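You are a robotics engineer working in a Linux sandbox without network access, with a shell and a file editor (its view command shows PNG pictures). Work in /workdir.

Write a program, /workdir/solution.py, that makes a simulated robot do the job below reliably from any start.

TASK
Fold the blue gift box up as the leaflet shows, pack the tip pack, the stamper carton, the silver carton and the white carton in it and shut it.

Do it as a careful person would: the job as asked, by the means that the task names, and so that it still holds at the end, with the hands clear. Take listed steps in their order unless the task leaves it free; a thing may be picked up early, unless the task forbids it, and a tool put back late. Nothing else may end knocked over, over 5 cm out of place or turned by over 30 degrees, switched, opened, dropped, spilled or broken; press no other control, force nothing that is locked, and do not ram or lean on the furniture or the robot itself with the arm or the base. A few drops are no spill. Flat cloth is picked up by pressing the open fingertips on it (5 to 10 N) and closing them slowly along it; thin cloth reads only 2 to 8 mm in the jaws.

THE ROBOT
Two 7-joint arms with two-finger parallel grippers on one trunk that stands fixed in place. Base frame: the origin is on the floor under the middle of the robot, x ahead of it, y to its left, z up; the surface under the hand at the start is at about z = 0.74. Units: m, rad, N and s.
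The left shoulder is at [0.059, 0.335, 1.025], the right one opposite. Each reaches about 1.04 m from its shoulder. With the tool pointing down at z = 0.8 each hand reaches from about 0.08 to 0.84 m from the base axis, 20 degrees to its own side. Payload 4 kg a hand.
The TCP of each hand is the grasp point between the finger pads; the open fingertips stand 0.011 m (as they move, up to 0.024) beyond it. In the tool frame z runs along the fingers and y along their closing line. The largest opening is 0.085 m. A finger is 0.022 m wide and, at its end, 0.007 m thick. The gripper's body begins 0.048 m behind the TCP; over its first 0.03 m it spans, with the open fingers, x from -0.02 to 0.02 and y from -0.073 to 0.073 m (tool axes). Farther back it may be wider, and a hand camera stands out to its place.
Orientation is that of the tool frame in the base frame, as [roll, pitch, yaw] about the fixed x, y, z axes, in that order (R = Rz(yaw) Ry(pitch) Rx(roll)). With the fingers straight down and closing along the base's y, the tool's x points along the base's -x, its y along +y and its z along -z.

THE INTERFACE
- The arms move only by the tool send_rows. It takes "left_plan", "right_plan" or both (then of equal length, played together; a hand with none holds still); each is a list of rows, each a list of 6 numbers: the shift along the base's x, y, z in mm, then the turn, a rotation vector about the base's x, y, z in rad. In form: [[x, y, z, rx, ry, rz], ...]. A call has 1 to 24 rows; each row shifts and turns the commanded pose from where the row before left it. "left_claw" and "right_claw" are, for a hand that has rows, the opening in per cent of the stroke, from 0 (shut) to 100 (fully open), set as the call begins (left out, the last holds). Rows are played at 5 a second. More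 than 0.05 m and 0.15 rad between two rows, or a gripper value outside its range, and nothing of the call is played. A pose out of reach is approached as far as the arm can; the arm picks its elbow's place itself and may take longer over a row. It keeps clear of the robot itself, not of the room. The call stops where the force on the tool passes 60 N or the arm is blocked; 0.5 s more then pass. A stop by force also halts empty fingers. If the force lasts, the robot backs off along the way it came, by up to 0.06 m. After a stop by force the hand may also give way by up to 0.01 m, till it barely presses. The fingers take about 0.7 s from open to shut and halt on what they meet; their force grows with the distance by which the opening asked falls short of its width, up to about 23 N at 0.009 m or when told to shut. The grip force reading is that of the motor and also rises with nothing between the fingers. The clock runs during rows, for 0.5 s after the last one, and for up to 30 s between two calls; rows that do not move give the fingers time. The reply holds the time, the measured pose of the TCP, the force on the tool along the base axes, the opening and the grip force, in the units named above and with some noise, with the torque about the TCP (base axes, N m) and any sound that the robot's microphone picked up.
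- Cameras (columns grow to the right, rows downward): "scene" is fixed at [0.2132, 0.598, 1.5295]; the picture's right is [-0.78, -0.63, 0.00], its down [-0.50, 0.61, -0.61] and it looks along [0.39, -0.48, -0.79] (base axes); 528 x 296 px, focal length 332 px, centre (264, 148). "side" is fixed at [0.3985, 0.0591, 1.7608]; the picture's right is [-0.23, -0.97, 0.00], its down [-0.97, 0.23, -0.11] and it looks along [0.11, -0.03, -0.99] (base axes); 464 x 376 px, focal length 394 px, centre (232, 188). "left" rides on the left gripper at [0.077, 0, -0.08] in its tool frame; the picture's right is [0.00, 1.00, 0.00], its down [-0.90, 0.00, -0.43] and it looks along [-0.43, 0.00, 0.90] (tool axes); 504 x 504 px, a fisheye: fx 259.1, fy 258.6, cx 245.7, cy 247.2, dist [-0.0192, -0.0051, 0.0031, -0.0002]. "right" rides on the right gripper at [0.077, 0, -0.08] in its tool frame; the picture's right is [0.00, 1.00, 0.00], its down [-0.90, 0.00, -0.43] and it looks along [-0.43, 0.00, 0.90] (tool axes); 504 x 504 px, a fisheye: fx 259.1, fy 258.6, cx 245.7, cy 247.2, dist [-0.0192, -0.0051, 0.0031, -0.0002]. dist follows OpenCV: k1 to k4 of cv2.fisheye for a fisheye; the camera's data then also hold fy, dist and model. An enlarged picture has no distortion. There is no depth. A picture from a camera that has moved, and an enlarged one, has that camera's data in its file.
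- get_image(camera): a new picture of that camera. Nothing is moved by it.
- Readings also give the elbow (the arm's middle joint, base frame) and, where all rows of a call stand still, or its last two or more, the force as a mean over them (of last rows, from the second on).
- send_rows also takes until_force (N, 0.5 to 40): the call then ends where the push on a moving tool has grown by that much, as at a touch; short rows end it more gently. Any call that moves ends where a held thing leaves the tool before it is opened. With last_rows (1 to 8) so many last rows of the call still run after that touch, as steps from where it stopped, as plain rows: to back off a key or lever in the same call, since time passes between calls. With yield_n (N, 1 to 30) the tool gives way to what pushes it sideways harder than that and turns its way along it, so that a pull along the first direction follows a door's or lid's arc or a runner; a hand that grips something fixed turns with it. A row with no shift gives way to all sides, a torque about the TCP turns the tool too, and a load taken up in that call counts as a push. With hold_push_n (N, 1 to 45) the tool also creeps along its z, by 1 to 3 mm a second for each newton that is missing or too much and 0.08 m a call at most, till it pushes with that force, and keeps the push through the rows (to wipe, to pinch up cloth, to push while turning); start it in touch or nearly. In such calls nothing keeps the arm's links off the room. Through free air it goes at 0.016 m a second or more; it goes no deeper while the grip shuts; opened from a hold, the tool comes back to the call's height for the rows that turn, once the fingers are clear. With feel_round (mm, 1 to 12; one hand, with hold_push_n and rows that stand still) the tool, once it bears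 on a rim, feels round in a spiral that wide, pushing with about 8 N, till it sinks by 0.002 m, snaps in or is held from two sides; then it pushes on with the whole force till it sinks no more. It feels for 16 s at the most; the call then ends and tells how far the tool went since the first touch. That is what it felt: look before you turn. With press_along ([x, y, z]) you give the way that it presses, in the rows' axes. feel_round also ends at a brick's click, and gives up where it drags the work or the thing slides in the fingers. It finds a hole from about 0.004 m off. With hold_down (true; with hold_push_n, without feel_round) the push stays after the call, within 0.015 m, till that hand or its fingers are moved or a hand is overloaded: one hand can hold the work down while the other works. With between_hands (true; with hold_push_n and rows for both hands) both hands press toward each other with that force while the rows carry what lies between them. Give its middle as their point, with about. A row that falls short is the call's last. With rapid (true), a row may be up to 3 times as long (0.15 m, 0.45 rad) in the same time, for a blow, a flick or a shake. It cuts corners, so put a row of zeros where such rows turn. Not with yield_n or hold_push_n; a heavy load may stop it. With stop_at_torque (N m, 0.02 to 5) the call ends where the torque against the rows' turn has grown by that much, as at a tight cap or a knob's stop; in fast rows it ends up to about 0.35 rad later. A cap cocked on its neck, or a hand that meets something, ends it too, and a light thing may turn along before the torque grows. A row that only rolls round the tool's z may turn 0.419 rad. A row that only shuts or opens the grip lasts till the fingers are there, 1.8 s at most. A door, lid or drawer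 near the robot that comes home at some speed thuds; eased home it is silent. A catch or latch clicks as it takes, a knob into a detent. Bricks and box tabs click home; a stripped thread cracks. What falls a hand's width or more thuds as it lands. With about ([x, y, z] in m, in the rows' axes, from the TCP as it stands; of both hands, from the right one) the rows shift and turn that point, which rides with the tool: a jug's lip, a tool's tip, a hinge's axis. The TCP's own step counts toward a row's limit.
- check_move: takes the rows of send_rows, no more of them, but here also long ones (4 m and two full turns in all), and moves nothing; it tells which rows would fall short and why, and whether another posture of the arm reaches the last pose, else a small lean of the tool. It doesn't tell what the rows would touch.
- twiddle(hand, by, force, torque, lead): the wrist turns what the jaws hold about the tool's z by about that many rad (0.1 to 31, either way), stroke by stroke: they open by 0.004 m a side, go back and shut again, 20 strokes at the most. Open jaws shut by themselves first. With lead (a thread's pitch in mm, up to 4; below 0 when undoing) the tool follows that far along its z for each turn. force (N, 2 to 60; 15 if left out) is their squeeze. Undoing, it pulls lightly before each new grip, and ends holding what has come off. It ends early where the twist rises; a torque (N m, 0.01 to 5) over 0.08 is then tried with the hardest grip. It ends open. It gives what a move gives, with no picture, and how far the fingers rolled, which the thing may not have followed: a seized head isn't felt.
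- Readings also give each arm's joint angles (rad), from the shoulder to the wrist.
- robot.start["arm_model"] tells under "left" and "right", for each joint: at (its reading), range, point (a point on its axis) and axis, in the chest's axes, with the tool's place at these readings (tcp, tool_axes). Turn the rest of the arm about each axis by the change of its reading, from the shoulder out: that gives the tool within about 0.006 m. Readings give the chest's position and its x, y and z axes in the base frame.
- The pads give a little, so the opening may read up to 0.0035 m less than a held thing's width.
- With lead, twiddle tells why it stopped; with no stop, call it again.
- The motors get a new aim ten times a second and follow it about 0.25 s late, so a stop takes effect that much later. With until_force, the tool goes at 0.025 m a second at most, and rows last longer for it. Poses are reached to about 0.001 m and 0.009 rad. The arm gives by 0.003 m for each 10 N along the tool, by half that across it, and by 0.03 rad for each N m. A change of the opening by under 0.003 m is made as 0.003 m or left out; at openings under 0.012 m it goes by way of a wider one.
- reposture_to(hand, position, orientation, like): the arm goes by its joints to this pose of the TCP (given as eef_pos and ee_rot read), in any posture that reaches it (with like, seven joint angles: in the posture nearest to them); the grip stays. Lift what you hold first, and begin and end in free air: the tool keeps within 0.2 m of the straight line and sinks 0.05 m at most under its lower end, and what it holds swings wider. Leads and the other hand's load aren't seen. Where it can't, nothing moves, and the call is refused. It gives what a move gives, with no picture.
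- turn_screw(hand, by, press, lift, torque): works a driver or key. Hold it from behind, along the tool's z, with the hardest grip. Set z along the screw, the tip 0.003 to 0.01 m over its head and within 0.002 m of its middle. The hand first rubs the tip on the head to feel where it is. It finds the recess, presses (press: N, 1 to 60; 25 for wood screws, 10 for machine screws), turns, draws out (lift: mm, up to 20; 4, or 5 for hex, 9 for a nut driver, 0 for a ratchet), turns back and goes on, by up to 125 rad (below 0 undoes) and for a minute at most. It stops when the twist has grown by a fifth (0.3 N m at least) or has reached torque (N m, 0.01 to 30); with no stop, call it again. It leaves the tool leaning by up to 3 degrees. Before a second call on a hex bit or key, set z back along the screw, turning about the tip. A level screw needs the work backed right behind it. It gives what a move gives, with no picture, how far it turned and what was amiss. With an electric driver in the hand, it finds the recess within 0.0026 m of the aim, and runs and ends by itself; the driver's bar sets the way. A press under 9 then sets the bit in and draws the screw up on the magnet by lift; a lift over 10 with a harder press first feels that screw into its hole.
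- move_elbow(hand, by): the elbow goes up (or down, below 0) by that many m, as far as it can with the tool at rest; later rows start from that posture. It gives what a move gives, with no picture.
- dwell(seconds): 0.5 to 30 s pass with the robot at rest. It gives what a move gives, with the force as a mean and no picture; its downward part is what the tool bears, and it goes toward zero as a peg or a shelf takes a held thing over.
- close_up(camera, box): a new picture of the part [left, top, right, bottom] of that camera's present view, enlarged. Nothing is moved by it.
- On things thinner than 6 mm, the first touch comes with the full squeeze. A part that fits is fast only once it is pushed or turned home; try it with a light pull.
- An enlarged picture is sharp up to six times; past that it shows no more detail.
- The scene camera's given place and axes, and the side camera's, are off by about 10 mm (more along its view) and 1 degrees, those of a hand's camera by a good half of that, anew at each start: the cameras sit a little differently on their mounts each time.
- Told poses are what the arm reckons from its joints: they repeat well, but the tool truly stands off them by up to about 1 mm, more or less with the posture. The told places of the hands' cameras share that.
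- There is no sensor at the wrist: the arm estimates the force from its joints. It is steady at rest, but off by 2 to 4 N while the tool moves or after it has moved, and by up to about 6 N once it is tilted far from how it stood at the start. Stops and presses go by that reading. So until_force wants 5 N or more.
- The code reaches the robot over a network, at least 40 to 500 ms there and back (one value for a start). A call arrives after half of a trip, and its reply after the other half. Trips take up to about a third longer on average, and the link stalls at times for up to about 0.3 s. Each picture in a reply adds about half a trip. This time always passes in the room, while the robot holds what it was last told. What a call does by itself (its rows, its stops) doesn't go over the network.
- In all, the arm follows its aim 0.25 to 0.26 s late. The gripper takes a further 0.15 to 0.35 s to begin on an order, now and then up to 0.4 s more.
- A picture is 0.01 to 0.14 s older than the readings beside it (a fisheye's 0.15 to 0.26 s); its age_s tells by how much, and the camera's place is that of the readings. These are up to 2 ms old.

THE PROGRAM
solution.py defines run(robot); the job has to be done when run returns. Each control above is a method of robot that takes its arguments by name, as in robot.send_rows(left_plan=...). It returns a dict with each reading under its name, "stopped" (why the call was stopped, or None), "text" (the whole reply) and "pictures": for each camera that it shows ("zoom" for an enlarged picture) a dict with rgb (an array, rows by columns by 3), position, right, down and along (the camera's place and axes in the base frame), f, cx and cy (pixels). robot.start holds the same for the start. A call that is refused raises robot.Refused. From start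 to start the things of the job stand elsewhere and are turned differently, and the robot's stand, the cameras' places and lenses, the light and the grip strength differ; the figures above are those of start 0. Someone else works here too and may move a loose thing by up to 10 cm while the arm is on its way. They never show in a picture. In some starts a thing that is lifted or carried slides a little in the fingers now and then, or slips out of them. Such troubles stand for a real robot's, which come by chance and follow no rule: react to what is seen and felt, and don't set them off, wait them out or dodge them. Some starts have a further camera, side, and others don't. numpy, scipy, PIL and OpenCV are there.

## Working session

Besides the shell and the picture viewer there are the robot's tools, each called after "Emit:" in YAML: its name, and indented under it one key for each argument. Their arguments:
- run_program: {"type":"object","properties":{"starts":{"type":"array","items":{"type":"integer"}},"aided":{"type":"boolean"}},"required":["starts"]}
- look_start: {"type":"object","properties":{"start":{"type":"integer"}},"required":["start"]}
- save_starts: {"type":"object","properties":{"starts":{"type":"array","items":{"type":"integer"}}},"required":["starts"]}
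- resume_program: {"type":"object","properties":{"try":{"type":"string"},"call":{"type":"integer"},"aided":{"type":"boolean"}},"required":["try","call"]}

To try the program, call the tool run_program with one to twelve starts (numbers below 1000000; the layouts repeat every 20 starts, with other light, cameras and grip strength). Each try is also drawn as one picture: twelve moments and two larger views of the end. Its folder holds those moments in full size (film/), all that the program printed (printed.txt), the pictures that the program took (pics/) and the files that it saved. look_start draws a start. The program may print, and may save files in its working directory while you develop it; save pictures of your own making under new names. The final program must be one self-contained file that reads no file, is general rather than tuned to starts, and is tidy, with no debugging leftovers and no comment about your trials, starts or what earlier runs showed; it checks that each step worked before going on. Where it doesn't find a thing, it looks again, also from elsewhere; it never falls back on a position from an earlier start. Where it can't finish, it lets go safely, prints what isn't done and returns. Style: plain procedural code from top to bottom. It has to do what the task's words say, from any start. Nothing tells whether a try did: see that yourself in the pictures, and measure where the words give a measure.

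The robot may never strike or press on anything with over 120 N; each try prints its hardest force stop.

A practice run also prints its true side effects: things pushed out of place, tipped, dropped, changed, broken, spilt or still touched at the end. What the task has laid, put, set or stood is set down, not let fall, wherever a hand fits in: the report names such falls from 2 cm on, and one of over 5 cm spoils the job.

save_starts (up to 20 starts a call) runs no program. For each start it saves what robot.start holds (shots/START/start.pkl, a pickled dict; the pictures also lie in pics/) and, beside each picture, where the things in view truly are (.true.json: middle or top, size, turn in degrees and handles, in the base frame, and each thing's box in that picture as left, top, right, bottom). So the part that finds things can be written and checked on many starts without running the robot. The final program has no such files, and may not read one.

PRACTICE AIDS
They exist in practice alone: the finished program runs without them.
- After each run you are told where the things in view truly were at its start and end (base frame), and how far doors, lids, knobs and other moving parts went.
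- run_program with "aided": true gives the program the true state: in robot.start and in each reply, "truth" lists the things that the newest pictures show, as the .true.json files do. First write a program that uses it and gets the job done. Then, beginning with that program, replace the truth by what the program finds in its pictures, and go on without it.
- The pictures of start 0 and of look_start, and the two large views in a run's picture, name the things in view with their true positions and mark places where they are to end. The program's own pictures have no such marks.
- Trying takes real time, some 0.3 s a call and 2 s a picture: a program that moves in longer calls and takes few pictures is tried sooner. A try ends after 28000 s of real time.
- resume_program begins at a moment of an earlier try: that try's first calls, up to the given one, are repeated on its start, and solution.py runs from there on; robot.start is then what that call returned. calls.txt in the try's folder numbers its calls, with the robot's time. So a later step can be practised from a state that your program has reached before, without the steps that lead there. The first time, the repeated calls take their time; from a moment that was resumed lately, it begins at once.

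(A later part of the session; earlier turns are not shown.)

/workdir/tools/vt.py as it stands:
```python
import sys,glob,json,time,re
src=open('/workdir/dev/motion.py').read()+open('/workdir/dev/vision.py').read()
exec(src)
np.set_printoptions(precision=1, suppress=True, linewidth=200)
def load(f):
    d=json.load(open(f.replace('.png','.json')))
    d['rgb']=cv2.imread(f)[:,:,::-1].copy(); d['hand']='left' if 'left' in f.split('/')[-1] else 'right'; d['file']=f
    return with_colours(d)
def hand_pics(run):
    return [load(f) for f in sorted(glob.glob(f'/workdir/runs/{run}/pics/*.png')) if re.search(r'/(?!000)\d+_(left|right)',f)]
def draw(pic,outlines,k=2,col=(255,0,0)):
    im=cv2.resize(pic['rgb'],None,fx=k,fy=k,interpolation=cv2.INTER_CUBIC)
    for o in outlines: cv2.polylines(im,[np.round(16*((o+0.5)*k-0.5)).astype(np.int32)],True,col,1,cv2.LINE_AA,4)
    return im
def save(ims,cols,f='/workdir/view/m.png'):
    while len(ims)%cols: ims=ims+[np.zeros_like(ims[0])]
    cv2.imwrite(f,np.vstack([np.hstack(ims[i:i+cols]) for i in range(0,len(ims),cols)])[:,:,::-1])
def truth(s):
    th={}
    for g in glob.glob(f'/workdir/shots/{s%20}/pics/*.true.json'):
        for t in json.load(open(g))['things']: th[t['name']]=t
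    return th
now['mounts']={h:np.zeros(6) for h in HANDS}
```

Emit:
run_program:
  starts: [3,5,8,11,13,16]
  aided: true

```text
start 3: the program ran to its end; ended at 591 s after 337 calls; force stops 0; side effects: none; picture: runs/054_start3/film.png
truly, at the start (base frame, m): blue gift box middle [0.437, 0.119, 0.741], turned -67.0 degrees; tip pack middle [0.661, -0.232, 0.756], turned 62.0 degrees; blue gift box inside top [0.439, 0.12, 0.743], turned -67.0 degrees; stamper carton middle [0.595, -0.202, 0.76], turned 65.0 degrees; silver carton middle [0.533, -0.173, 0.759], turned 63.0 degrees; white carton middle [0.475, -0.146, 0.759], turned 64.0 degrees; blue gift box back wall middle [0.521, 0.154, 0.741], turned to -0.0 degrees (shut 90.0, open 0.0); blue gift box left back ear middle [0.48, 0.251, 0.741], turned to 0.0 degrees (shut 90.0, open 0.0); blue gift box left lid wing middle [0.566, 0.275, 0.741], turned to 0.0 degrees (shut 90.0, open 0.0); blue gift box lid middle [0.6, 0.186, 0.741], turned to -0.0 degrees (shut 90.0, open 0.0); cream parts board middle [0.566, -0.188, 0.744], turned 65.0 degrees; blue gift box left side middle [0.397, 0.217, 0.741], turned to -0.0 degrees (shut 90.0, open 0.0); blue gift box right back ear middle [0.561, 0.056, 0.741], turned to 0.0 degrees (shut 90.0, open 0.0); blue gift box right lid wing middle [0.639, 0.1, 0.741], turned to 0.0 degrees (shut 90.0, open 0.0); blue gift box lid flap middle [0.675, 0.217, 0.741], turned to -0.0 degrees (shut 90.0, open 0.0); blue gift box right side middle [0.478, 0.021, 0.741], turned to -0.0 degrees (shut 90.0, open 0.0)
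truly, at the end (base frame, m): blue gift box middle [0.497, 0.166, 0.741], turned -9.0 degrees; tip pack middle [0.661, -0.232, 0.756], turned 62.0 degrees; blue gift box inside top [0.497, 0.168, 0.743], turned -9.0 degrees; stamper carton middle [0.595, -0.202, 0.76], turned 65.0 degrees; silver carton middle [0.533, -0.173, 0.759], turned 63.0 degrees; white carton middle [0.475, -0.146, 0.759], turned 64.0 degrees; blue gift box lid flap middle [0.53, 0.384, 0.84], turned to 56.5 degrees (shut 90.0, open 0.0); blue gift box right lid wing middle [0.597, 0.311, 0.809], turned to 88.0 degrees (shut 90.0, open 0.0); blue gift box wall top middle [0.487, 0.103, 0.79], turned to 89.1 degrees (shut 90.0, open 0.0); blue gift box left lid wing middle [0.444, 0.334, 0.809], turned to 88.9 degrees (shut 90.0, open 0.0); blue gift box lid middle [0.521, 0.328, 0.792], turned to 0.4 degrees (shut 90.0, open 0.0); blue gift box front wall middle [0.487, 0.1, 0.766], turned to 89.4 degrees (shut 90.0, open 0.0); blue gift box inner wall middle [0.488, 0.107, 0.766], turned to 90.1 degrees (shut 90.0, open 0.0); blue gift box left front ear middle [0.435, 0.111, 0.766], turned to 89.6 degrees (shut 90.0, open 0.0); blue gift box right front ear middle [0.539, 0.096, 0.766], turned to 89.6 degrees (shut 90.0, open 0.0); blue gift box right back ear middle [0.561, 0.224, 0.766], turned to 82.6 degrees (shut 90.0, open 0.0)
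truly, parts that move: blue gift box back wall turns from 90 (shut) to 0 (open) degrees: -0 at the start, -1.1 to 86.4 on the way, 27.3 at the end; blue gift box left back ear turns from 90 (shut) to 0 (open) degrees: 0 at the start, -18.8 to 147.4 on the way, 83.8 at the end; blue gift box left lid wing turns from 90 (shut) to 0 (open) degrees: 0 at the start, 0 to 154.2 on the way, 88.9 at the end; blue gift box lid turns from 90 (shut) to 0 (open) degrees: -0 at the start, -0.4 to 0.4 on the way, 0.4 at the end; blue gift box left side turns from 90 (shut) to 0 (open) degrees: -0 at the start, -0 to 143 on the way, 89.2 at the end; blue gift box right back ear turns from 90 (shut) to 0 (open) degrees: 0 at the start, -16.7 to 143.2 on the way, 82.6 at the end; blue gift box right lid wing turns from 90 (shut) to 0 (open) degrees: 0 at the start, 0 to 153 on the way, 88 at the end; blue gift box lid flap turns from 90 (shut) to 0 (open) degrees: -0 at the start, -0 to 106.5 on the way, 56.5 at the end

start 5: the program ran to its end; ended at 665 s after 326 calls; force stops 0; side effects: none; picture: runs/054_start5/film.png
truly, at the start (base frame, m): blue gift box middle [0.457, 0.0, 0.741], turned -39.0 degrees; tip pack middle [0.306, -0.205, 0.756], turned -146.0 degrees; blue gift box inside top [0.458, 0.001, 0.743], turned -39.0 degrees; stamper carton middle [0.349, -0.263, 0.76], turned -143.0 degrees; silver carton middle [0.39, -0.318, 0.759], turned -145.0 degrees; white carton middle [0.428, -0.369, 0.759], turned -144.0 degrees; blue gift box left front ear middle [0.317, -0.005, 0.741], turned to -0.0 degrees (shut 90.0, open 0.0); blue gift box left side middle [0.375, 0.067, 0.741], turned to -0.0 degrees (shut 90.0, open 0.0);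 blue gift box front wall middle [0.4, -0.07, 0.741], turned to -0.0 degrees (shut 90.0, open 0.0); blue gift box wall top middle [0.382, -0.092, 0.741], turned to -0.0 degrees (shut 90.0, open 0.0); blue gift box inner wall middle [0.365, -0.113, 0.741], turned to 0.0 degrees (shut 90.0, open 0.0); blue gift box left back ear middle [0.432, 0.136, 0.741], turned to 0.0 degrees (shut 90.0, open 0.0); blue gift box back wall middle [0.514, 0.07, 0.741], turned to -0.0 degrees (shut 90.0, open 0.0); blue gift box right front ear middle [0.48, -0.138, 0.741], turned to -0.0 degrees (shut 90.0, open 0.0); blue gift box right side middle [0.539, -0.067, 0.741], turned to -0.0 degrees (shut 90.0, open 0.0); blue gift box right back ear middle [0.596, 0.003, 0.741], turned to 0.0 degrees (shut 90.0, open 0.0)
truly, at the end (base frame, m): blue gift box middle [0.5, 0.166, 0.741], turned -9.0 degrees; tip pack middle [0.306, -0.205, 0.756], turned -146.0 degrees; blue gift box inside top [0.501, 0.168, 0.743], turned -9.0 degrees; stamper carton middle [0.349, -0.263, 0.76], turned -143.0 degrees; silver carton middle [0.39, -0.318, 0.759], turned -145.0 degrees; white carton middle [0.428, -0.369, 0.759], turned -144.0 degrees; blue gift box lid flap middle [0.534, 0.379, 0.846], turned to 57.0 degrees (shut 90.0, open 0.0); blue gift box right lid wing middle [0.601, 0.307, 0.813], turned to 87.9 degrees (shut 90.0, open 0.0); blue gift box left lid wing middle [0.448, 0.332, 0.813], turned to 88.9 degrees (shut 90.0, open 0.0); blue gift box lid middle [0.526, 0.326, 0.796], turned to 0.3 degrees (shut 90.0, open 0.0); blue gift box wall top middle [0.49, 0.103, 0.789], turned to 92.7 degrees (shut 90.0, open 0.0); blue gift box front wall middle [0.49, 0.1, 0.766], turned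 to 89.4 degrees (shut 90.0, open 0.0); blue gift box inner wall middle [0.491, 0.107, 0.766], turned to 86.5 degrees (shut 90.0, open 0.0); blue gift box left front ear middle [0.439, 0.111, 0.766], turned to 89.6 degrees (shut 90.0, open 0.0); blue gift box right front ear middle [0.542, 0.095, 0.766], turned to 89.6 degrees (shut 90.0, open 0.0); blue gift box right back ear middle [0.565, 0.223, 0.766], turned to 83.8 degrees (shut 90.0, open 0.0)
truly, parts that move: blue gift box left front ear turns from 90 (shut) to 0 (open) degrees: -0 at the start, -12.8 to 144.7 on the way, 89.6 at the end; blue gift box left side turns from 90 (shut) to 0 (open) degrees: -0 at the start, -0 to 140.7 on the way, 89.5 at the end; blue gift box front wall turns from 90 (shut) to 0 (open) degrees: -0 at the start, -0.2 to 90.6 on the way, 89.4 at the end; blue gift box wall top turns from 90 (shut) to 0 (open) degrees: -0 at the start, -1.4 to 94.7 on the way, 92.7 at the end; blue gift box inner wall turns from 90 (shut) to 0 (open) degrees: 0 at the start, 0 to 125.4 on the way, 86.5 at the end; blue gift box left back ear turns from 90 (shut) to 0 (open) degrees: 0 at the start, -12.7 to 145 on the way, 84 at the end; blue gift box back wall turns from 90 (shut) to 0 (open) degrees: -0 at the start, -0.9 to 86.1 on the way, 29.5 at the end; blue gift box right front ear turns from 90 (shut) to 0 (open) degrees: -0 at the start, -13.5 to 143.9 on the way, 89.6 at the end

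start 8: the program ran to its end; ended at 603 s after 337 calls; force stops 0; side effects: none; picture: runs/054_start8/film.png
truly, at the start (base frame, m): blue gift box middle [0.369, 0.127, 0.741], turned -73.0 degrees; tip pack middle [0.58, -0.152, 0.756], turned 90.0 degrees; blue gift box inside top [0.371, 0.127, 0.743], turned -73.0 degrees; stamper carton middle [0.507, -0.155, 0.76], turned 93.0 degrees; silver carton middle [0.439, -0.158, 0.759], turned 91.0 degrees; white carton middle [0.375, -0.161, 0.759], turned 92.0 degrees; blue gift box lid middle [0.538, 0.177, 0.741], turned to -0.0 degrees (shut 90.0, open 0.0); blue gift box right lid wing middle [0.568, 0.087, 0.741], turned to 0.0 degrees (shut 90.0, open 0.0); blue gift box back wall middle [0.456, 0.153, 0.741], turned to -0.0 degrees (shut 90.0, open 0.0); blue gift box right back ear middle [0.486, 0.052, 0.741], turned to 0.0 degrees (shut 90.0, open 0.0); blue gift box lid flap middle [0.616, 0.201, 0.741], turned to -0.0 degrees (shut 90.0, open 0.0); blue gift box left lid wing middle [0.514, 0.269, 0.741], turned to 0.0 degrees (shut 90.0, open 0.0); blue gift box left back ear middle [0.425, 0.254, 0.741], turned to 0.0 degrees (shut 90.0, open 0.0); cream parts board middle [0.475, -0.157, 0.744], turned 93.0 degrees; blue gift box right side middle [0.4, 0.026, 0.741], turned to -0.0 degrees (shut 90.0, open 0.0); blue gift box left side middle [0.339, 0.228, 0.741], turned to -0.0 degrees (shut 90.0, open 0.0)
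truly, at the end (base frame, m): blue gift box middle [0.498, 0.166, 0.741], turned -9.0 degrees; tip pack middle [0.58, -0.152, 0.756], turned 90.0 degrees; blue gift box inside top [0.498, 0.167, 0.743], turned -9.0 degrees; stamper carton middle [0.507, -0.155, 0.76], turned 93.0 degrees; silver carton middle [0.439, -0.158, 0.759], turned 91.0 degrees; white carton middle [0.375, -0.161, 0.759], turned 92.0 degrees; blue gift box lid flap middle [0.532, 0.383, 0.84], turned to 56.8 degrees (shut 90.0, open 0.0); blue gift box right lid wing middle [0.599, 0.31, 0.81], turned to 86.5 degrees (shut 90.0, open 0.0); blue gift box left lid wing middle [0.446, 0.334, 0.81], turned to 88.6 degrees (shut 90.0, open 0.0); blue gift box lid middle [0.523, 0.327, 0.792], turned to 0.0 degrees (shut 90.0, open 0.0); blue gift box wall top middle [0.489, 0.103, 0.789], turned to 91.2 degrees (shut 90.0, open 0.0); blue gift box front wall middle [0.488, 0.1, 0.766], turned to 89.4 degrees (shut 90.0, open 0.0); blue gift box inner wall middle [0.489, 0.107, 0.766], turned to 88.0 degrees (shut 90.0, open 0.0); blue gift box left front ear middle [0.437, 0.111, 0.766], turned to 89.6 degrees (shut 90.0, open 0.0); blue gift box right front ear middle [0.54, 0.095, 0.766], turned to 89.6 degrees (shut 90.0, open 0.0); blue gift box right back ear middle [0.563, 0.223, 0.766], turned to 83.0 degrees (shut 90.0, open 0.0)
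truly, parts that move: blue gift box lid turns from 90 (shut) to 0 (open) degrees: -0 at the start, -0.7 to 0.2 on the way, 0 at the end; blue gift box right lid wing turns from 90 (shut) to 0 (open) degrees: 0 at the start, 0 to 150.1 on the way, 86.5 at the end; blue gift box back wall turns from 90 (shut) to 0 (open) degrees: -0 at the start, -1 to 85.3 on the way, 27.7 at the end; blue gift box right back ear turns from 90 (shut) to 0 (open) degrees: 0 at the start, -19.2 to 142.9 on the way, 83 at the end; blue gift box lid flap turns from 90 (shut) to 0 (open) degrees: -0 at the start, -0 to 106.3 on the way, 56.8 at the end; blue gift box left lid wing turns from 90 (shut) to 0 (open) degrees: 0 at the start, 0 to 153.7 on the way, 88.6 at the end; blue gift box left back ear turns from 90 (shut) to 0 (open) degrees: 0 at the start, -22.3 to 146.2 on the way, 83.8 at the end; blue gift box right side turns from 90 (shut) to 0 (open) degrees: -0 at the start, -0 to 143.2 on the way, 89.3 at the end

start 11: the program ran to its end; ended at 618 s after 325 calls; force stops 0; side effects: none; picture: runs/054_start11/film.png
truly, at the start (base frame, m): blue gift box middle [0.465, 0.176, 0.741], turned -132.0 degrees; tip pack middle [0.352, -0.18, 0.756], turned -76.0 degrees; blue gift box inside top [0.466, 0.175, 0.743], turned -132.0 degrees; stamper carton middle [0.422, -0.159, 0.76], turned -73.0 degrees; silver carton middle [0.487, -0.14, 0.759], turned -75.0 degrees; white carton middle [0.548, -0.121, 0.759], turned -74.0 degrees; cream parts board middle [0.452, -0.15, 0.744], turned -73.0 degrees; blue gift box right side middle [0.394, 0.097, 0.741], turned to -0.0 degrees (shut 90.0, open 0.0); blue gift box right lid wing middle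 [0.535, -0.014, 0.741], turned to 0.0 degrees (shut 90.0, open 0.0); blue gift box back wall middle [0.532, 0.115, 0.741], turned to -0.0 degrees (shut 90.0, open 0.0); blue gift box front wall middle [0.397, 0.236, 0.741], turned to -0.0 degrees (shut 90.0, open 0.0); blue gift box right back ear middle [0.462, 0.037, 0.741], turned to 0.0 degrees (shut 90.0, open 0.0); blue gift box right front ear middle [0.325, 0.158, 0.741], turned to -0.0 degrees (shut 90.0, open 0.0); blue gift box wall top middle [0.376, 0.254, 0.741], turned to -0.0 degrees (shut 90.0, open 0.0); blue gift box left side middle [0.535, 0.255, 0.741], turned to -0.0 degrees (shut 90.0, open 0.0); blue gift box inner wall middle [0.356, 0.272, 0.741], turned to 0.0 degrees (shut 90.0, open 0.0)
truly, at the end (base frame, m): blue gift box middle [0.489, 0.169, 0.741], turned -6.0 degrees; tip pack middle [0.352, -0.18, 0.756], turned -76.0 degrees; blue gift box inside top [0.49, 0.171, 0.743], turned -6.0 degrees; stamper carton middle [0.422, -0.159, 0.76], turned -73.0 degrees; silver carton middle [0.487, -0.14, 0.759], turned -75.0 degrees; white carton middle [0.548, -0.121, 0.759], turned -74.0 degrees; blue gift box lid flap middle [0.513, 0.388, 0.84], turned to 58.0 degrees (shut 90.0, open 0.0); blue gift box right lid wing middle [0.584, 0.318, 0.809], turned to 87.6 degrees (shut 90.0, open 0.0); blue gift box lid middle [0.507, 0.332, 0.792], turned to 0.3 degrees (shut 90.0, open 0.0); blue gift box wall top middle [0.482, 0.106, 0.789], turned to 93.0 degrees (shut 90.0, open 0.0); blue gift box left lid wing middle [0.429, 0.335, 0.809], turned to 87.4 degrees (shut 90.0, open 0.0); blue gift box front wall middle [0.482, 0.103, 0.766], turned to 89.4 degrees (shut 90.0, open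 0.0); blue gift box inner wall middle [0.483, 0.11, 0.765], turned to 86.2 degrees (shut 90.0, open 0.0); blue gift box left front ear middle [0.43, 0.112, 0.766], turned to 89.6 degrees (shut 90.0, open 0.0); blue gift box right front ear middle [0.535, 0.101, 0.766], turned to 89.6 degrees (shut 90.0, open 0.0); blue gift box right back ear middle [0.551, 0.228, 0.766], turned to 87.2 degrees (shut 90.0, open 0.0)
truly, parts that move: blue gift box right side turns from 90 (shut) to 0 (open) degrees: -0 at the start, -0 to 143.4 on the way, 89.5 at the end; blue gift box right lid wing turns from 90 (shut) to 0 (open) degrees: 0 at the start, 0 to 151.9 on the way, 87.6 at the end; blue gift box back wall turns from 90 (shut) to 0 (open) degrees: -0 at the start, -0.9 to 86.8 on the way, 27.4 at the end; blue gift box front wall turns from 90 (shut) to 0 (open) degrees: -0 at the start, -0.2 to 90.6 on the way, 89.4 at the end; blue gift box right back ear turns from 90 (shut) to 0 (open) degrees: 0 at the start, -19.7 to 150.8 on the way, 87.2 at the end; blue gift box right front ear turns from 90 (shut) to 0 (open) degrees: -0 at the start, -19.7 to 144.7 on the way, 89.6 at the end; blue gift box wall top turns from 90 (shut) to 0 (open) degrees: -0 at the start, -1.4 to 95 on the way, 93 at the end; blue gift box left side turns from 90 (shut) to 0 (open) degrees: -0 at the start, -0 to 143.1 on the way, 89.5 at the end

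start 13: the program ran to its end; ended at 679 s after 306 calls; force stops 0; side effects: none; picture: runs/054_start13/film.png
truly, at the start (base frame, m): blue gift box middle [0.541, 0.17, 0.741], turned -101.0 degrees; tip pack middle [0.774, -0.218, 0.756], turned 53.0 degrees; blue gift box inside top [0.543, 0.17, 0.743], turned -101.0 degrees; stamper carton middle [0.713, -0.177, 0.76], turned 56.0 degrees; silver carton middle [0.657, -0.139, 0.759], turned 54.0 degrees; white carton middle [0.604, -0.104, 0.759], turned 55.0 degrees; blue gift box wall top middle [0.425, 0.192, 0.741], turned to -0.0 degrees (shut 90.0, open 0.0); blue gift box front wall middle [0.452, 0.187, 0.741], turned to -0.0 degrees (shut 90.0, open 0.0); blue gift box inner wall middle [0.398, 0.198, 0.741], turned to 0.0 degrees (shut 90.0, open 0.0); cream parts board middle [0.687, -0.159, 0.744], turned 56.0 degrees; blue gift box right front ear middle [0.43, 0.084, 0.741], turned to -0.0 degrees (shut 90.0, open 0.0); blue gift box right side middle [0.521, 0.066, 0.741], turned to -0.0 degrees (shut 90.0, open 0.0); blue gift box left front ear middle [0.47, 0.291, 0.741], turned to -0.0 degrees (shut 90.0, open 0.0); blue gift box left side middle [0.561, 0.274, 0.741], turned to -0.0 degrees (shut 90.0, open 0.0); blue gift box back wall middle [0.63, 0.153, 0.741], turned to -0.0 degrees (shut 90.0, open 0.0); blue gift box right back ear middle [0.61, 0.05, 0.741], turned to 0.0 degrees (shut 90.0, open 0.0)
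truly, at the end (base frame, m): blue gift box middle [0.503, 0.166, 0.741], turned -10.0 degrees; tip pack middle [0.774, -0.218, 0.756], turned 53.0 degrees; blue gift box inside top [0.503, 0.167, 0.743], turned -10.0 degrees; stamper carton middle [0.713, -0.177, 0.76], turned 56.0 degrees; silver carton middle [0.657, -0.139, 0.759], turned 54.0 degrees; white carton middle [0.604, -0.104, 0.759], turned 55.0 degrees; blue gift box lid flap middle [0.539, 0.378, 0.847], turned to 56.6 degrees (shut 90.0, open 0.0); blue gift box right lid wing middle [0.606, 0.305, 0.813], turned to 85.1 degrees (shut 90.0, open 0.0); blue gift box lid middle [0.53, 0.325, 0.796], turned to 0.3 degrees (shut 90.0, open 0.0); blue gift box left lid wing middle [0.452, 0.331, 0.813], turned to 88.7 degrees (shut 90.0, open 0.0); cream parts board middle [0.687, -0.159, 0.744], turned 56.0 degrees; blue gift box right back ear middle [0.568, 0.222, 0.766], turned to 83.9 degrees (shut 90.0, open 0.0); blue gift box back wall middle [0.517, 0.252, 0.754], turned to 29.9 degrees (shut 90.0, open 0.0); blue gift box left back ear middle [0.46, 0.24, 0.766], turned to 84.1 degrees (shut 90.0, open 0.0); blue gift box right side middle [0.583, 0.152, 0.766], turned to 89.5 degrees (shut 90.0, open 0.0); blue gift box left side middle [0.422, 0.179, 0.766], turned to 89.5 degrees (shut 90.0, open 0.0)
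truly, parts that move: blue gift box wall top turns from 90 (shut) to 0 (open) degrees: -0 at the start, -2 to 94.7 on the way, 92.6 at the end; blue gift box front wall turns from 90 (shut) to 0 (open) degrees: -0 at the start, -0.2 to 90.6 on the way, 89.4 at the end; blue gift box inner wall turns from 90 (shut) to 0 (open) degrees: 0 at the start, 0 to 126.2 on the way, 86.5 at the end; blue gift box right front ear turns from 90 (shut) to 0 (open) degrees: -0 at the start, -23.6 to 143.5 on the way, 89.6 at the end; blue gift box right side turns from 90 (shut) to 0 (open) degrees: -0 at the start, -0 to 144.9 on the way, 89.5 at the end; blue gift box left front ear turns from 90 (shut) to 0 (open) degrees: -0 at the start, -25.9 to 143.2 on the way, 89.6 at the end; blue gift box left side turns from 90 (shut) to 0 (open) degrees: -0 at the start, -0 to 145.6 on the way, 89.5 at the end; blue gift box back wall turns from 90 (shut) to 0 (open) degrees: -0 at the start, -0.8 to 84.5 on the way, 29.9 at the end
Not done: a move was stopped: right hand out of reach, approached as far as the arm can: row 14 (row 14: joint 4 at its end (1 is at the shoulder); short by 0.005 m and 0.052 rad)

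start 16: the program ran to its end; ended at 569 s after 325 calls; force stops 0; side effects: none; picture: runs/054_start16/film.png
truly, at the start (base frame, m): blue gift box middle [0.39, 0.163, 0.741], turned -117.0 degrees; tip pack middle [0.407, -0.086, 0.756], turned -112.0 degrees; blue gift box inside top [0.392, 0.162, 0.743], turned -117.0 degrees; stamper carton middle [0.477, -0.109, 0.76], turned -109.0 degrees; silver carton middle [0.541, -0.131, 0.759], turned -111.0 degrees; white carton middle [0.602, -0.151, 0.759], turned -110.0 degrees; blue gift box left back ear middle [0.518, 0.217, 0.741], turned to 0.0 degrees (shut 90.0, open 0.0); blue gift box back wall middle [0.471, 0.123, 0.741], turned to -0.0 degrees (shut 90.0, open 0.0); blue gift box left lid wing middle [0.593, 0.168, 0.741], turned to 0.0 degrees (shut 90.0, open 0.0); blue gift box left side middle [0.437, 0.258, 0.741], turned to -0.0 degrees (shut 90.0, open 0.0); blue gift box lid middle [0.548, 0.084, 0.741], turned to -0.0 degrees (shut 90.0, open 0.0); cream parts board middle [0.507, -0.119, 0.744], turned -109.0 degrees; blue gift box lid flap middle [0.62, 0.048, 0.741], turned to -0.0 degrees (shut 90.0, open 0.0); blue gift box right back ear middle [0.424, 0.029, 0.741], turned to 0.0 degrees (shut 90.0, open 0.0); blue gift box right lid wing middle [0.508, -0.002, 0.741], turned to 0.0 degrees (shut 90.0, open 0.0); blue gift box left front ear middle [0.354, 0.299, 0.741], turned to -0.0 degrees (shut 90.0, open 0.0)
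truly, at the end (base frame, m): blue gift box middle [0.498, 0.185, 0.741], turned -9.0 degrees; tip pack middle [0.407, -0.086, 0.756], turned -112.0 degrees; blue gift box inside top [0.498, 0.186, 0.743], turned -9.0 degrees; stamper carton middle [0.477, -0.109, 0.76], turned -109.0 degrees; silver carton middle [0.541, -0.131, 0.759], turned -111.0 degrees; white carton middle [0.602, -0.151, 0.759], turned -110.0 degrees; blue gift box lid flap middle [0.529, 0.395, 0.852], turned to 56.1 degrees (shut 90.0, open 0.0); blue gift box right lid wing middle [0.598, 0.324, 0.816], turned to 86.8 degrees (shut 90.0, open 0.0); blue gift box lid middle [0.522, 0.343, 0.799], turned to 1.5 degrees (shut 90.0, open 0.0); blue gift box left lid wing middle [0.444, 0.347, 0.816], turned to 87.2 degrees (shut 90.0, open 0.0); blue gift box wall top middle [0.489, 0.122, 0.789], turned to 90.7 degrees (shut 90.0, open 0.0); blue gift box front wall middle [0.488, 0.119, 0.766], turned to 89.4 degrees (shut 90.0, open 0.0); blue gift box inner wall middle [0.489, 0.126, 0.766], turned to 88.5 degrees (shut 90.0, open 0.0); blue gift box left front ear middle [0.437, 0.13, 0.766], turned to 89.6 degrees (shut 90.0, open 0.0); blue gift box right front ear middle [0.541, 0.114, 0.766], turned to 89.6 degrees (shut 90.0, open 0.0); blue gift box right back ear middle [0.562, 0.242, 0.766], turned to 83.6 degrees (shut 90.0, open 0.0)
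truly, parts that move: blue gift box left back ear turns from 90 (shut) to 0 (open) degrees: 0 at the start, -21.5 to 145.7 on the way, 83.9 at the end; blue gift box back wall turns from 90 (shut) to 0 (open) degrees: -0 at the start, -0.9 to 83.1 on the way, 30.9 at the end; blue gift box left lid wing turns from 90 (shut) to 0 (open) degrees: 0 at the start, 0 to 151.5 on the way, 87.2 at the end; blue gift box left side turns from 90 (shut) to 0 (open) degrees: -0 at the start, -0 to 144.2 on the way, 89.3 at the end; blue gift box lid turns from 90 (shut) to 0 (open) degrees: -0 at the start, -0.2 to 1.5 on the way, 1.5 at the end; blue gift box lid flap turns from 90 (shut) to 0 (open) degrees: -0 at the start, -0 to 105.9 on the way, 56.1 at the end; blue gift box right back ear turns from 90 (shut) to 0 (open) degrees: 0 at the start, -16.2 to 143.4 on the way, 83.6 at the end; blue gift box right lid wing turns from 90 (shut) to 0 (open) degrees: 0 at the start, 0 to 150.9 on the way, 86.8 at the end
```

```bash
cd /workdir; for d in runs/054_*; do echo "## $d: $(grep -E '^==' $d/log.txt | sed 's/== //; s/ (call/(/' | tr '\n' ' ')"; grep -E '>>' $d/log.txt | sort | uniq -c; done; sed -n '/== back /,$p' runs/054_start13/log.txt | sed -E 's/LS=[0-9\/]+ RS=[0-9\/]+ lfe=[0-9\/]+ rfe=[0-9\/]+ lbe=[0-9\/]+ rbe=[0-9\/]+ FW=[0-9\/]+ WT=[0-9\/]+ IW=[0-9\/]+//' | cut -c1-170
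```

```text
## runs/054_start11: slide( 13, 16s) left side( 42, 79s) right side( 60, 112s) left back ear( 87, 159s) right back ear( 95, 179s) left front ear( 103, 197s) right front ear( 126, 236s) front( 134, 253s) back( 175, 341s) back1( 194, 376s) left wing( 221, 430s) right wing( 247, 477s) flap( 258, 502s) back2( 267, 523s) pack( 293, 572s) end( 325, 617s) 
      1    >> heard: click, click
## runs/054_start13: slide( 13, 19s) left side( 42, 87s) right side( 60, 125s) left back ear( 87, 178s) right back ear( 95, 200s) left front ear( 103, 221s) right front ear( 126, 267s) front( 134, 288s) back( 175, 385s) back1( 194, 425s) left wing( 221, 487s) right wing( 247, 539s) flap( 258, 564s) back2( 267, 588s) pack( 293, 646s) 
      1    >> heard: click, click
      1    >> right hand out of reach, approached as far as the arm can: row 14 (row 14: joint 4 at its end (1 is at the shoulder); short by 0.005 m and 0.052 rad)
## runs/054_start16: slide( 13, 14s) left side( 42, 72s) right side( 60, 102s) left back ear( 87, 144s) right back ear( 95, 162s) left front ear( 103, 177s) right front ear( 126, 213s) front( 134, 230s) back( 175, 312s) back1( 194, 344s) left wing( 221, 394s) right wing( 247, 436s) flap( 258, 459s) back2( 267, 478s) pack( 293, 527s) end( 325, 569s) 
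      1    >> heard: click, click
## runs/054_start3: slide( 13, 15s) left side( 41, 69s) right side( 59, 98s) left back ear( 86, 140s) right back ear( 94, 159s) left front ear( 102, 175s) right front ear( 125, 210s) front( 133, 226s) back( 187, 334s) back1( 206, 367s) left wing( 233, 418s) right wing( 259, 459s) flap( 270, 480s) back2( 279, 500s) pack( 305, 547s) end( 337, 590s) 
      1    >> heard: click, click
## runs/054_start5: slide( 14, 26s) left side( 42, 86s) right side( 60, 122s) left back ear( 87, 171s) right back ear( 95, 192s) left front ear( 103, 211s) right front ear( 126, 254s) front( 134, 272s) back( 176, 367s) back1( 195, 405s) left wing( 222, 462s) right wing( 248, 512s) flap( 259, 538s) back2( 268, 560s) pack( 294, 612s) end( 326, 664s) 
      1    >> heard: click, click
## runs/054_start8: slide( 13, 15s) left side( 41, 69s) right side( 59, 99s) left back ear( 86, 142s) right back ear( 94, 161s) left front ear( 102, 177s) right front ear( 125, 213s) front( 133, 230s) back( 187, 337s) back1( 206, 370s) left wing( 233, 422s) right wing( 259, 466s) flap( 270, 490s) back2( 279, 509s) pack( 305, 558s) end( 337, 602s) 
      1    >> heard: click, click
== back (call 175, 385s)
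395s press 8.0 r:[  0.3 142.5   8. ] F[0. 0. 3.] g39.9 |  box[0.2 0.7] 0.4 t0
400s   look [501.2 167.4  -9.4] [194, 47] box[-0.1 -0.5] 0.4 t0 
411s edge flap -0.3 l:[  0.7 257.8   2.8] F[ 1. 11.  0.] g33.8 |  box[ 0.1 -1.4] 0.4 t0
418s over flap l:[  1.  232.5  39.7] F[-3.  9. 15.] g33.8 | FLAP=68 box[ 0.2 -2.4] 0.4 t0
425s   look [500.4 165.7  -9.5] [189, 51] box[ 0.7 -0.6] 0.5 t0  FLAP=36/36
== back1 (call 194, 425s)
437s   look [500.8 165.1  -9.4] [242, 252] box[0.1 0.9] 0.4 t0  BW=-0/-0 FLAP=33/36
448s press 6.4 r:[ 0.1 15.   6.5] F[1. 1. 1.] g40.3 |  box[0.1 0.9] 0.4 t0
454s   look [502.9 167.8  -9.1] [181, 83] box[-0.6 -1.9] 0.1 t0  BW=-0/0 FLAP=39/36
464s pinch flap l:[  0.1 244.6  16.8] F[-1. -3.  1.] g2.7 | FLAP=61 box[-0.6 -1.9] 0.1 t0
470s carried l:[ -0.3  61.6 188.9] F[ 2.  2. -3.] g3.0 | lbe=89 rbe=89 BW=84 FLAP=19 box[-0.8 -0.9] 0.1 t0
487s   look [503.1 168.   -9.1] [196, 53] box[ 0. -1.] 0.1 t0  BW=7/6 FLAP=44/41
== left wing (call 221, 487s)
500s   look [502.9 165.5  -9.2] [232, 231] box[0.  0.5] 0.2 t0  BW=6/6 FLAP=39/41
509s press 8.1 r:[  0.4 142.1   8.1] F[2. 1. 4.] g39.9 |  box[-0.1  1.5] 0.2 t7
514s   look [503.1 167.5  -9.3] [184, 45] box[-0.  -0.5] 0.3 t7  BW=0/7 FLAP=42/41
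524s edge left wing -0.7 l:[-71.9 192.    1.7] F[-17.   1.   8.] g85.5 |  box[ 1.  -0.4] 0.3 t7
534s over left wing l:[ -7.2 192.2  15.7] F[-1.  1.  5.] g85.5 | lw=153 box[ 1.1 -1.4] -0.7 t7
539s   look [504.6 165.5 -10.4] [188, 28] box[-0.7  0.4] 0.4 t7  BW=0/7 FLAP=42/41 lw=89/89
== right wing (call 247, 539s)
549s edge right wing -3.0 l:[ 70.1 192.5   2.3] F[12.  3.  0.] g85.5 |  box[-1.6  0.3] 0.4 t7
559s over right wing l:[ 10.1 191.7  17.4] F[0. 0. 5.] g85.5 | rw=147 box[-1.6  0.3] 0.4 t7
564s   look [503.  165.6  -9.6] [190, 34] box[-0.1  0.4] -0.4 t7  BW=0/7 FLAP=41/41 lw=89/89 rw=85/85
== flap (call 258, 564s)
582s over flap l:[  0.9 213.4  32.4] F[-0.  3.  2.] g32.3 | FLAP=105 box[-0.1  0.4] -0.4 t7
588s   look [502.9 165.1  -9.6] [185, 37] box[-0.1  0.9] -0.4 t7  BW=0/7 FLAP=60/58 lw=89/89 rw=84/85
== back2 (call 267, 588s)
601s   look [502.9 164.4  -9.7] [253, 224] box[0.  0.6] -0.3 t0  BW=7/8 FLAP=59/58 lw=88/89 rw=84/85
611s press 6.3 r:[ 0.3 14.6  6.4] F[-0.  1.  3.] g40.3 |  box[0.  0.6] -0.3 t0
617s   look [503.2 166.2  -9.6] [195, 69] box[ 0.  -1.2] -0.4 t0  BW=7/8 FLAP=62/58 lw=88/89 rw=84/85
627s pinch flap l:[ -0.6 241.1  40.5] F[-0. -2. -0.] g2.7 | FLAP=62 box[ 0.  -1.2] -0.4 t0
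636s carried l:[ -0.5  88.  184.8] F[ 1.  2. -5.] g2.7 | lbe=89 rbe=89 BW=76 FLAP=39 box[ 0.  -1.2] -0.4 t0
646s   look [504.  166.4  -9.5] [143, 71] box[-0.7 -1.5] -0.5 t0  BW=33/30 FLAP=123/57 lw=91/89 rw=88/85
== pack (call 293, 646s)
660s   look [503.9 166.2  -9.6] [211, 200] box[-0.9 -0.3] -0.4 t0  BW=33/30 FLAP=69/57 lw=91/89 rw=88/85
   >> right hand out of reach, approached as far as the arm can: row 14 (row 14: joint 4 at its end (1 is at the shoulder); short by 0.005 m and 0.052 rad)
Not done: a move was stopped: right hand out of reach, approached as far as the arm can: row 14 (row 14: joint 4 at its end (1 is at the shoulder); short by 0.005 m and 0
```

```bash
cd /workdir && python3 - <<'E'
exec(open('tools/vt.py').read())
ims=[]
for s in (3,5,8,11,16):
    fs=[f for f in sorted(glob.glob(f'runs/054_start{s}/pics/*_right.png'))][-11:-1]
    ims+= [cv2.resize(cv2.imread(fs[i])[:380,:,::-1],None,fx=.75,fy=.75,interpolation=cv2.INTER_AREA) for i in (0,1,6,7)]
save(ims,4)
E
```

```text
(no output)
```

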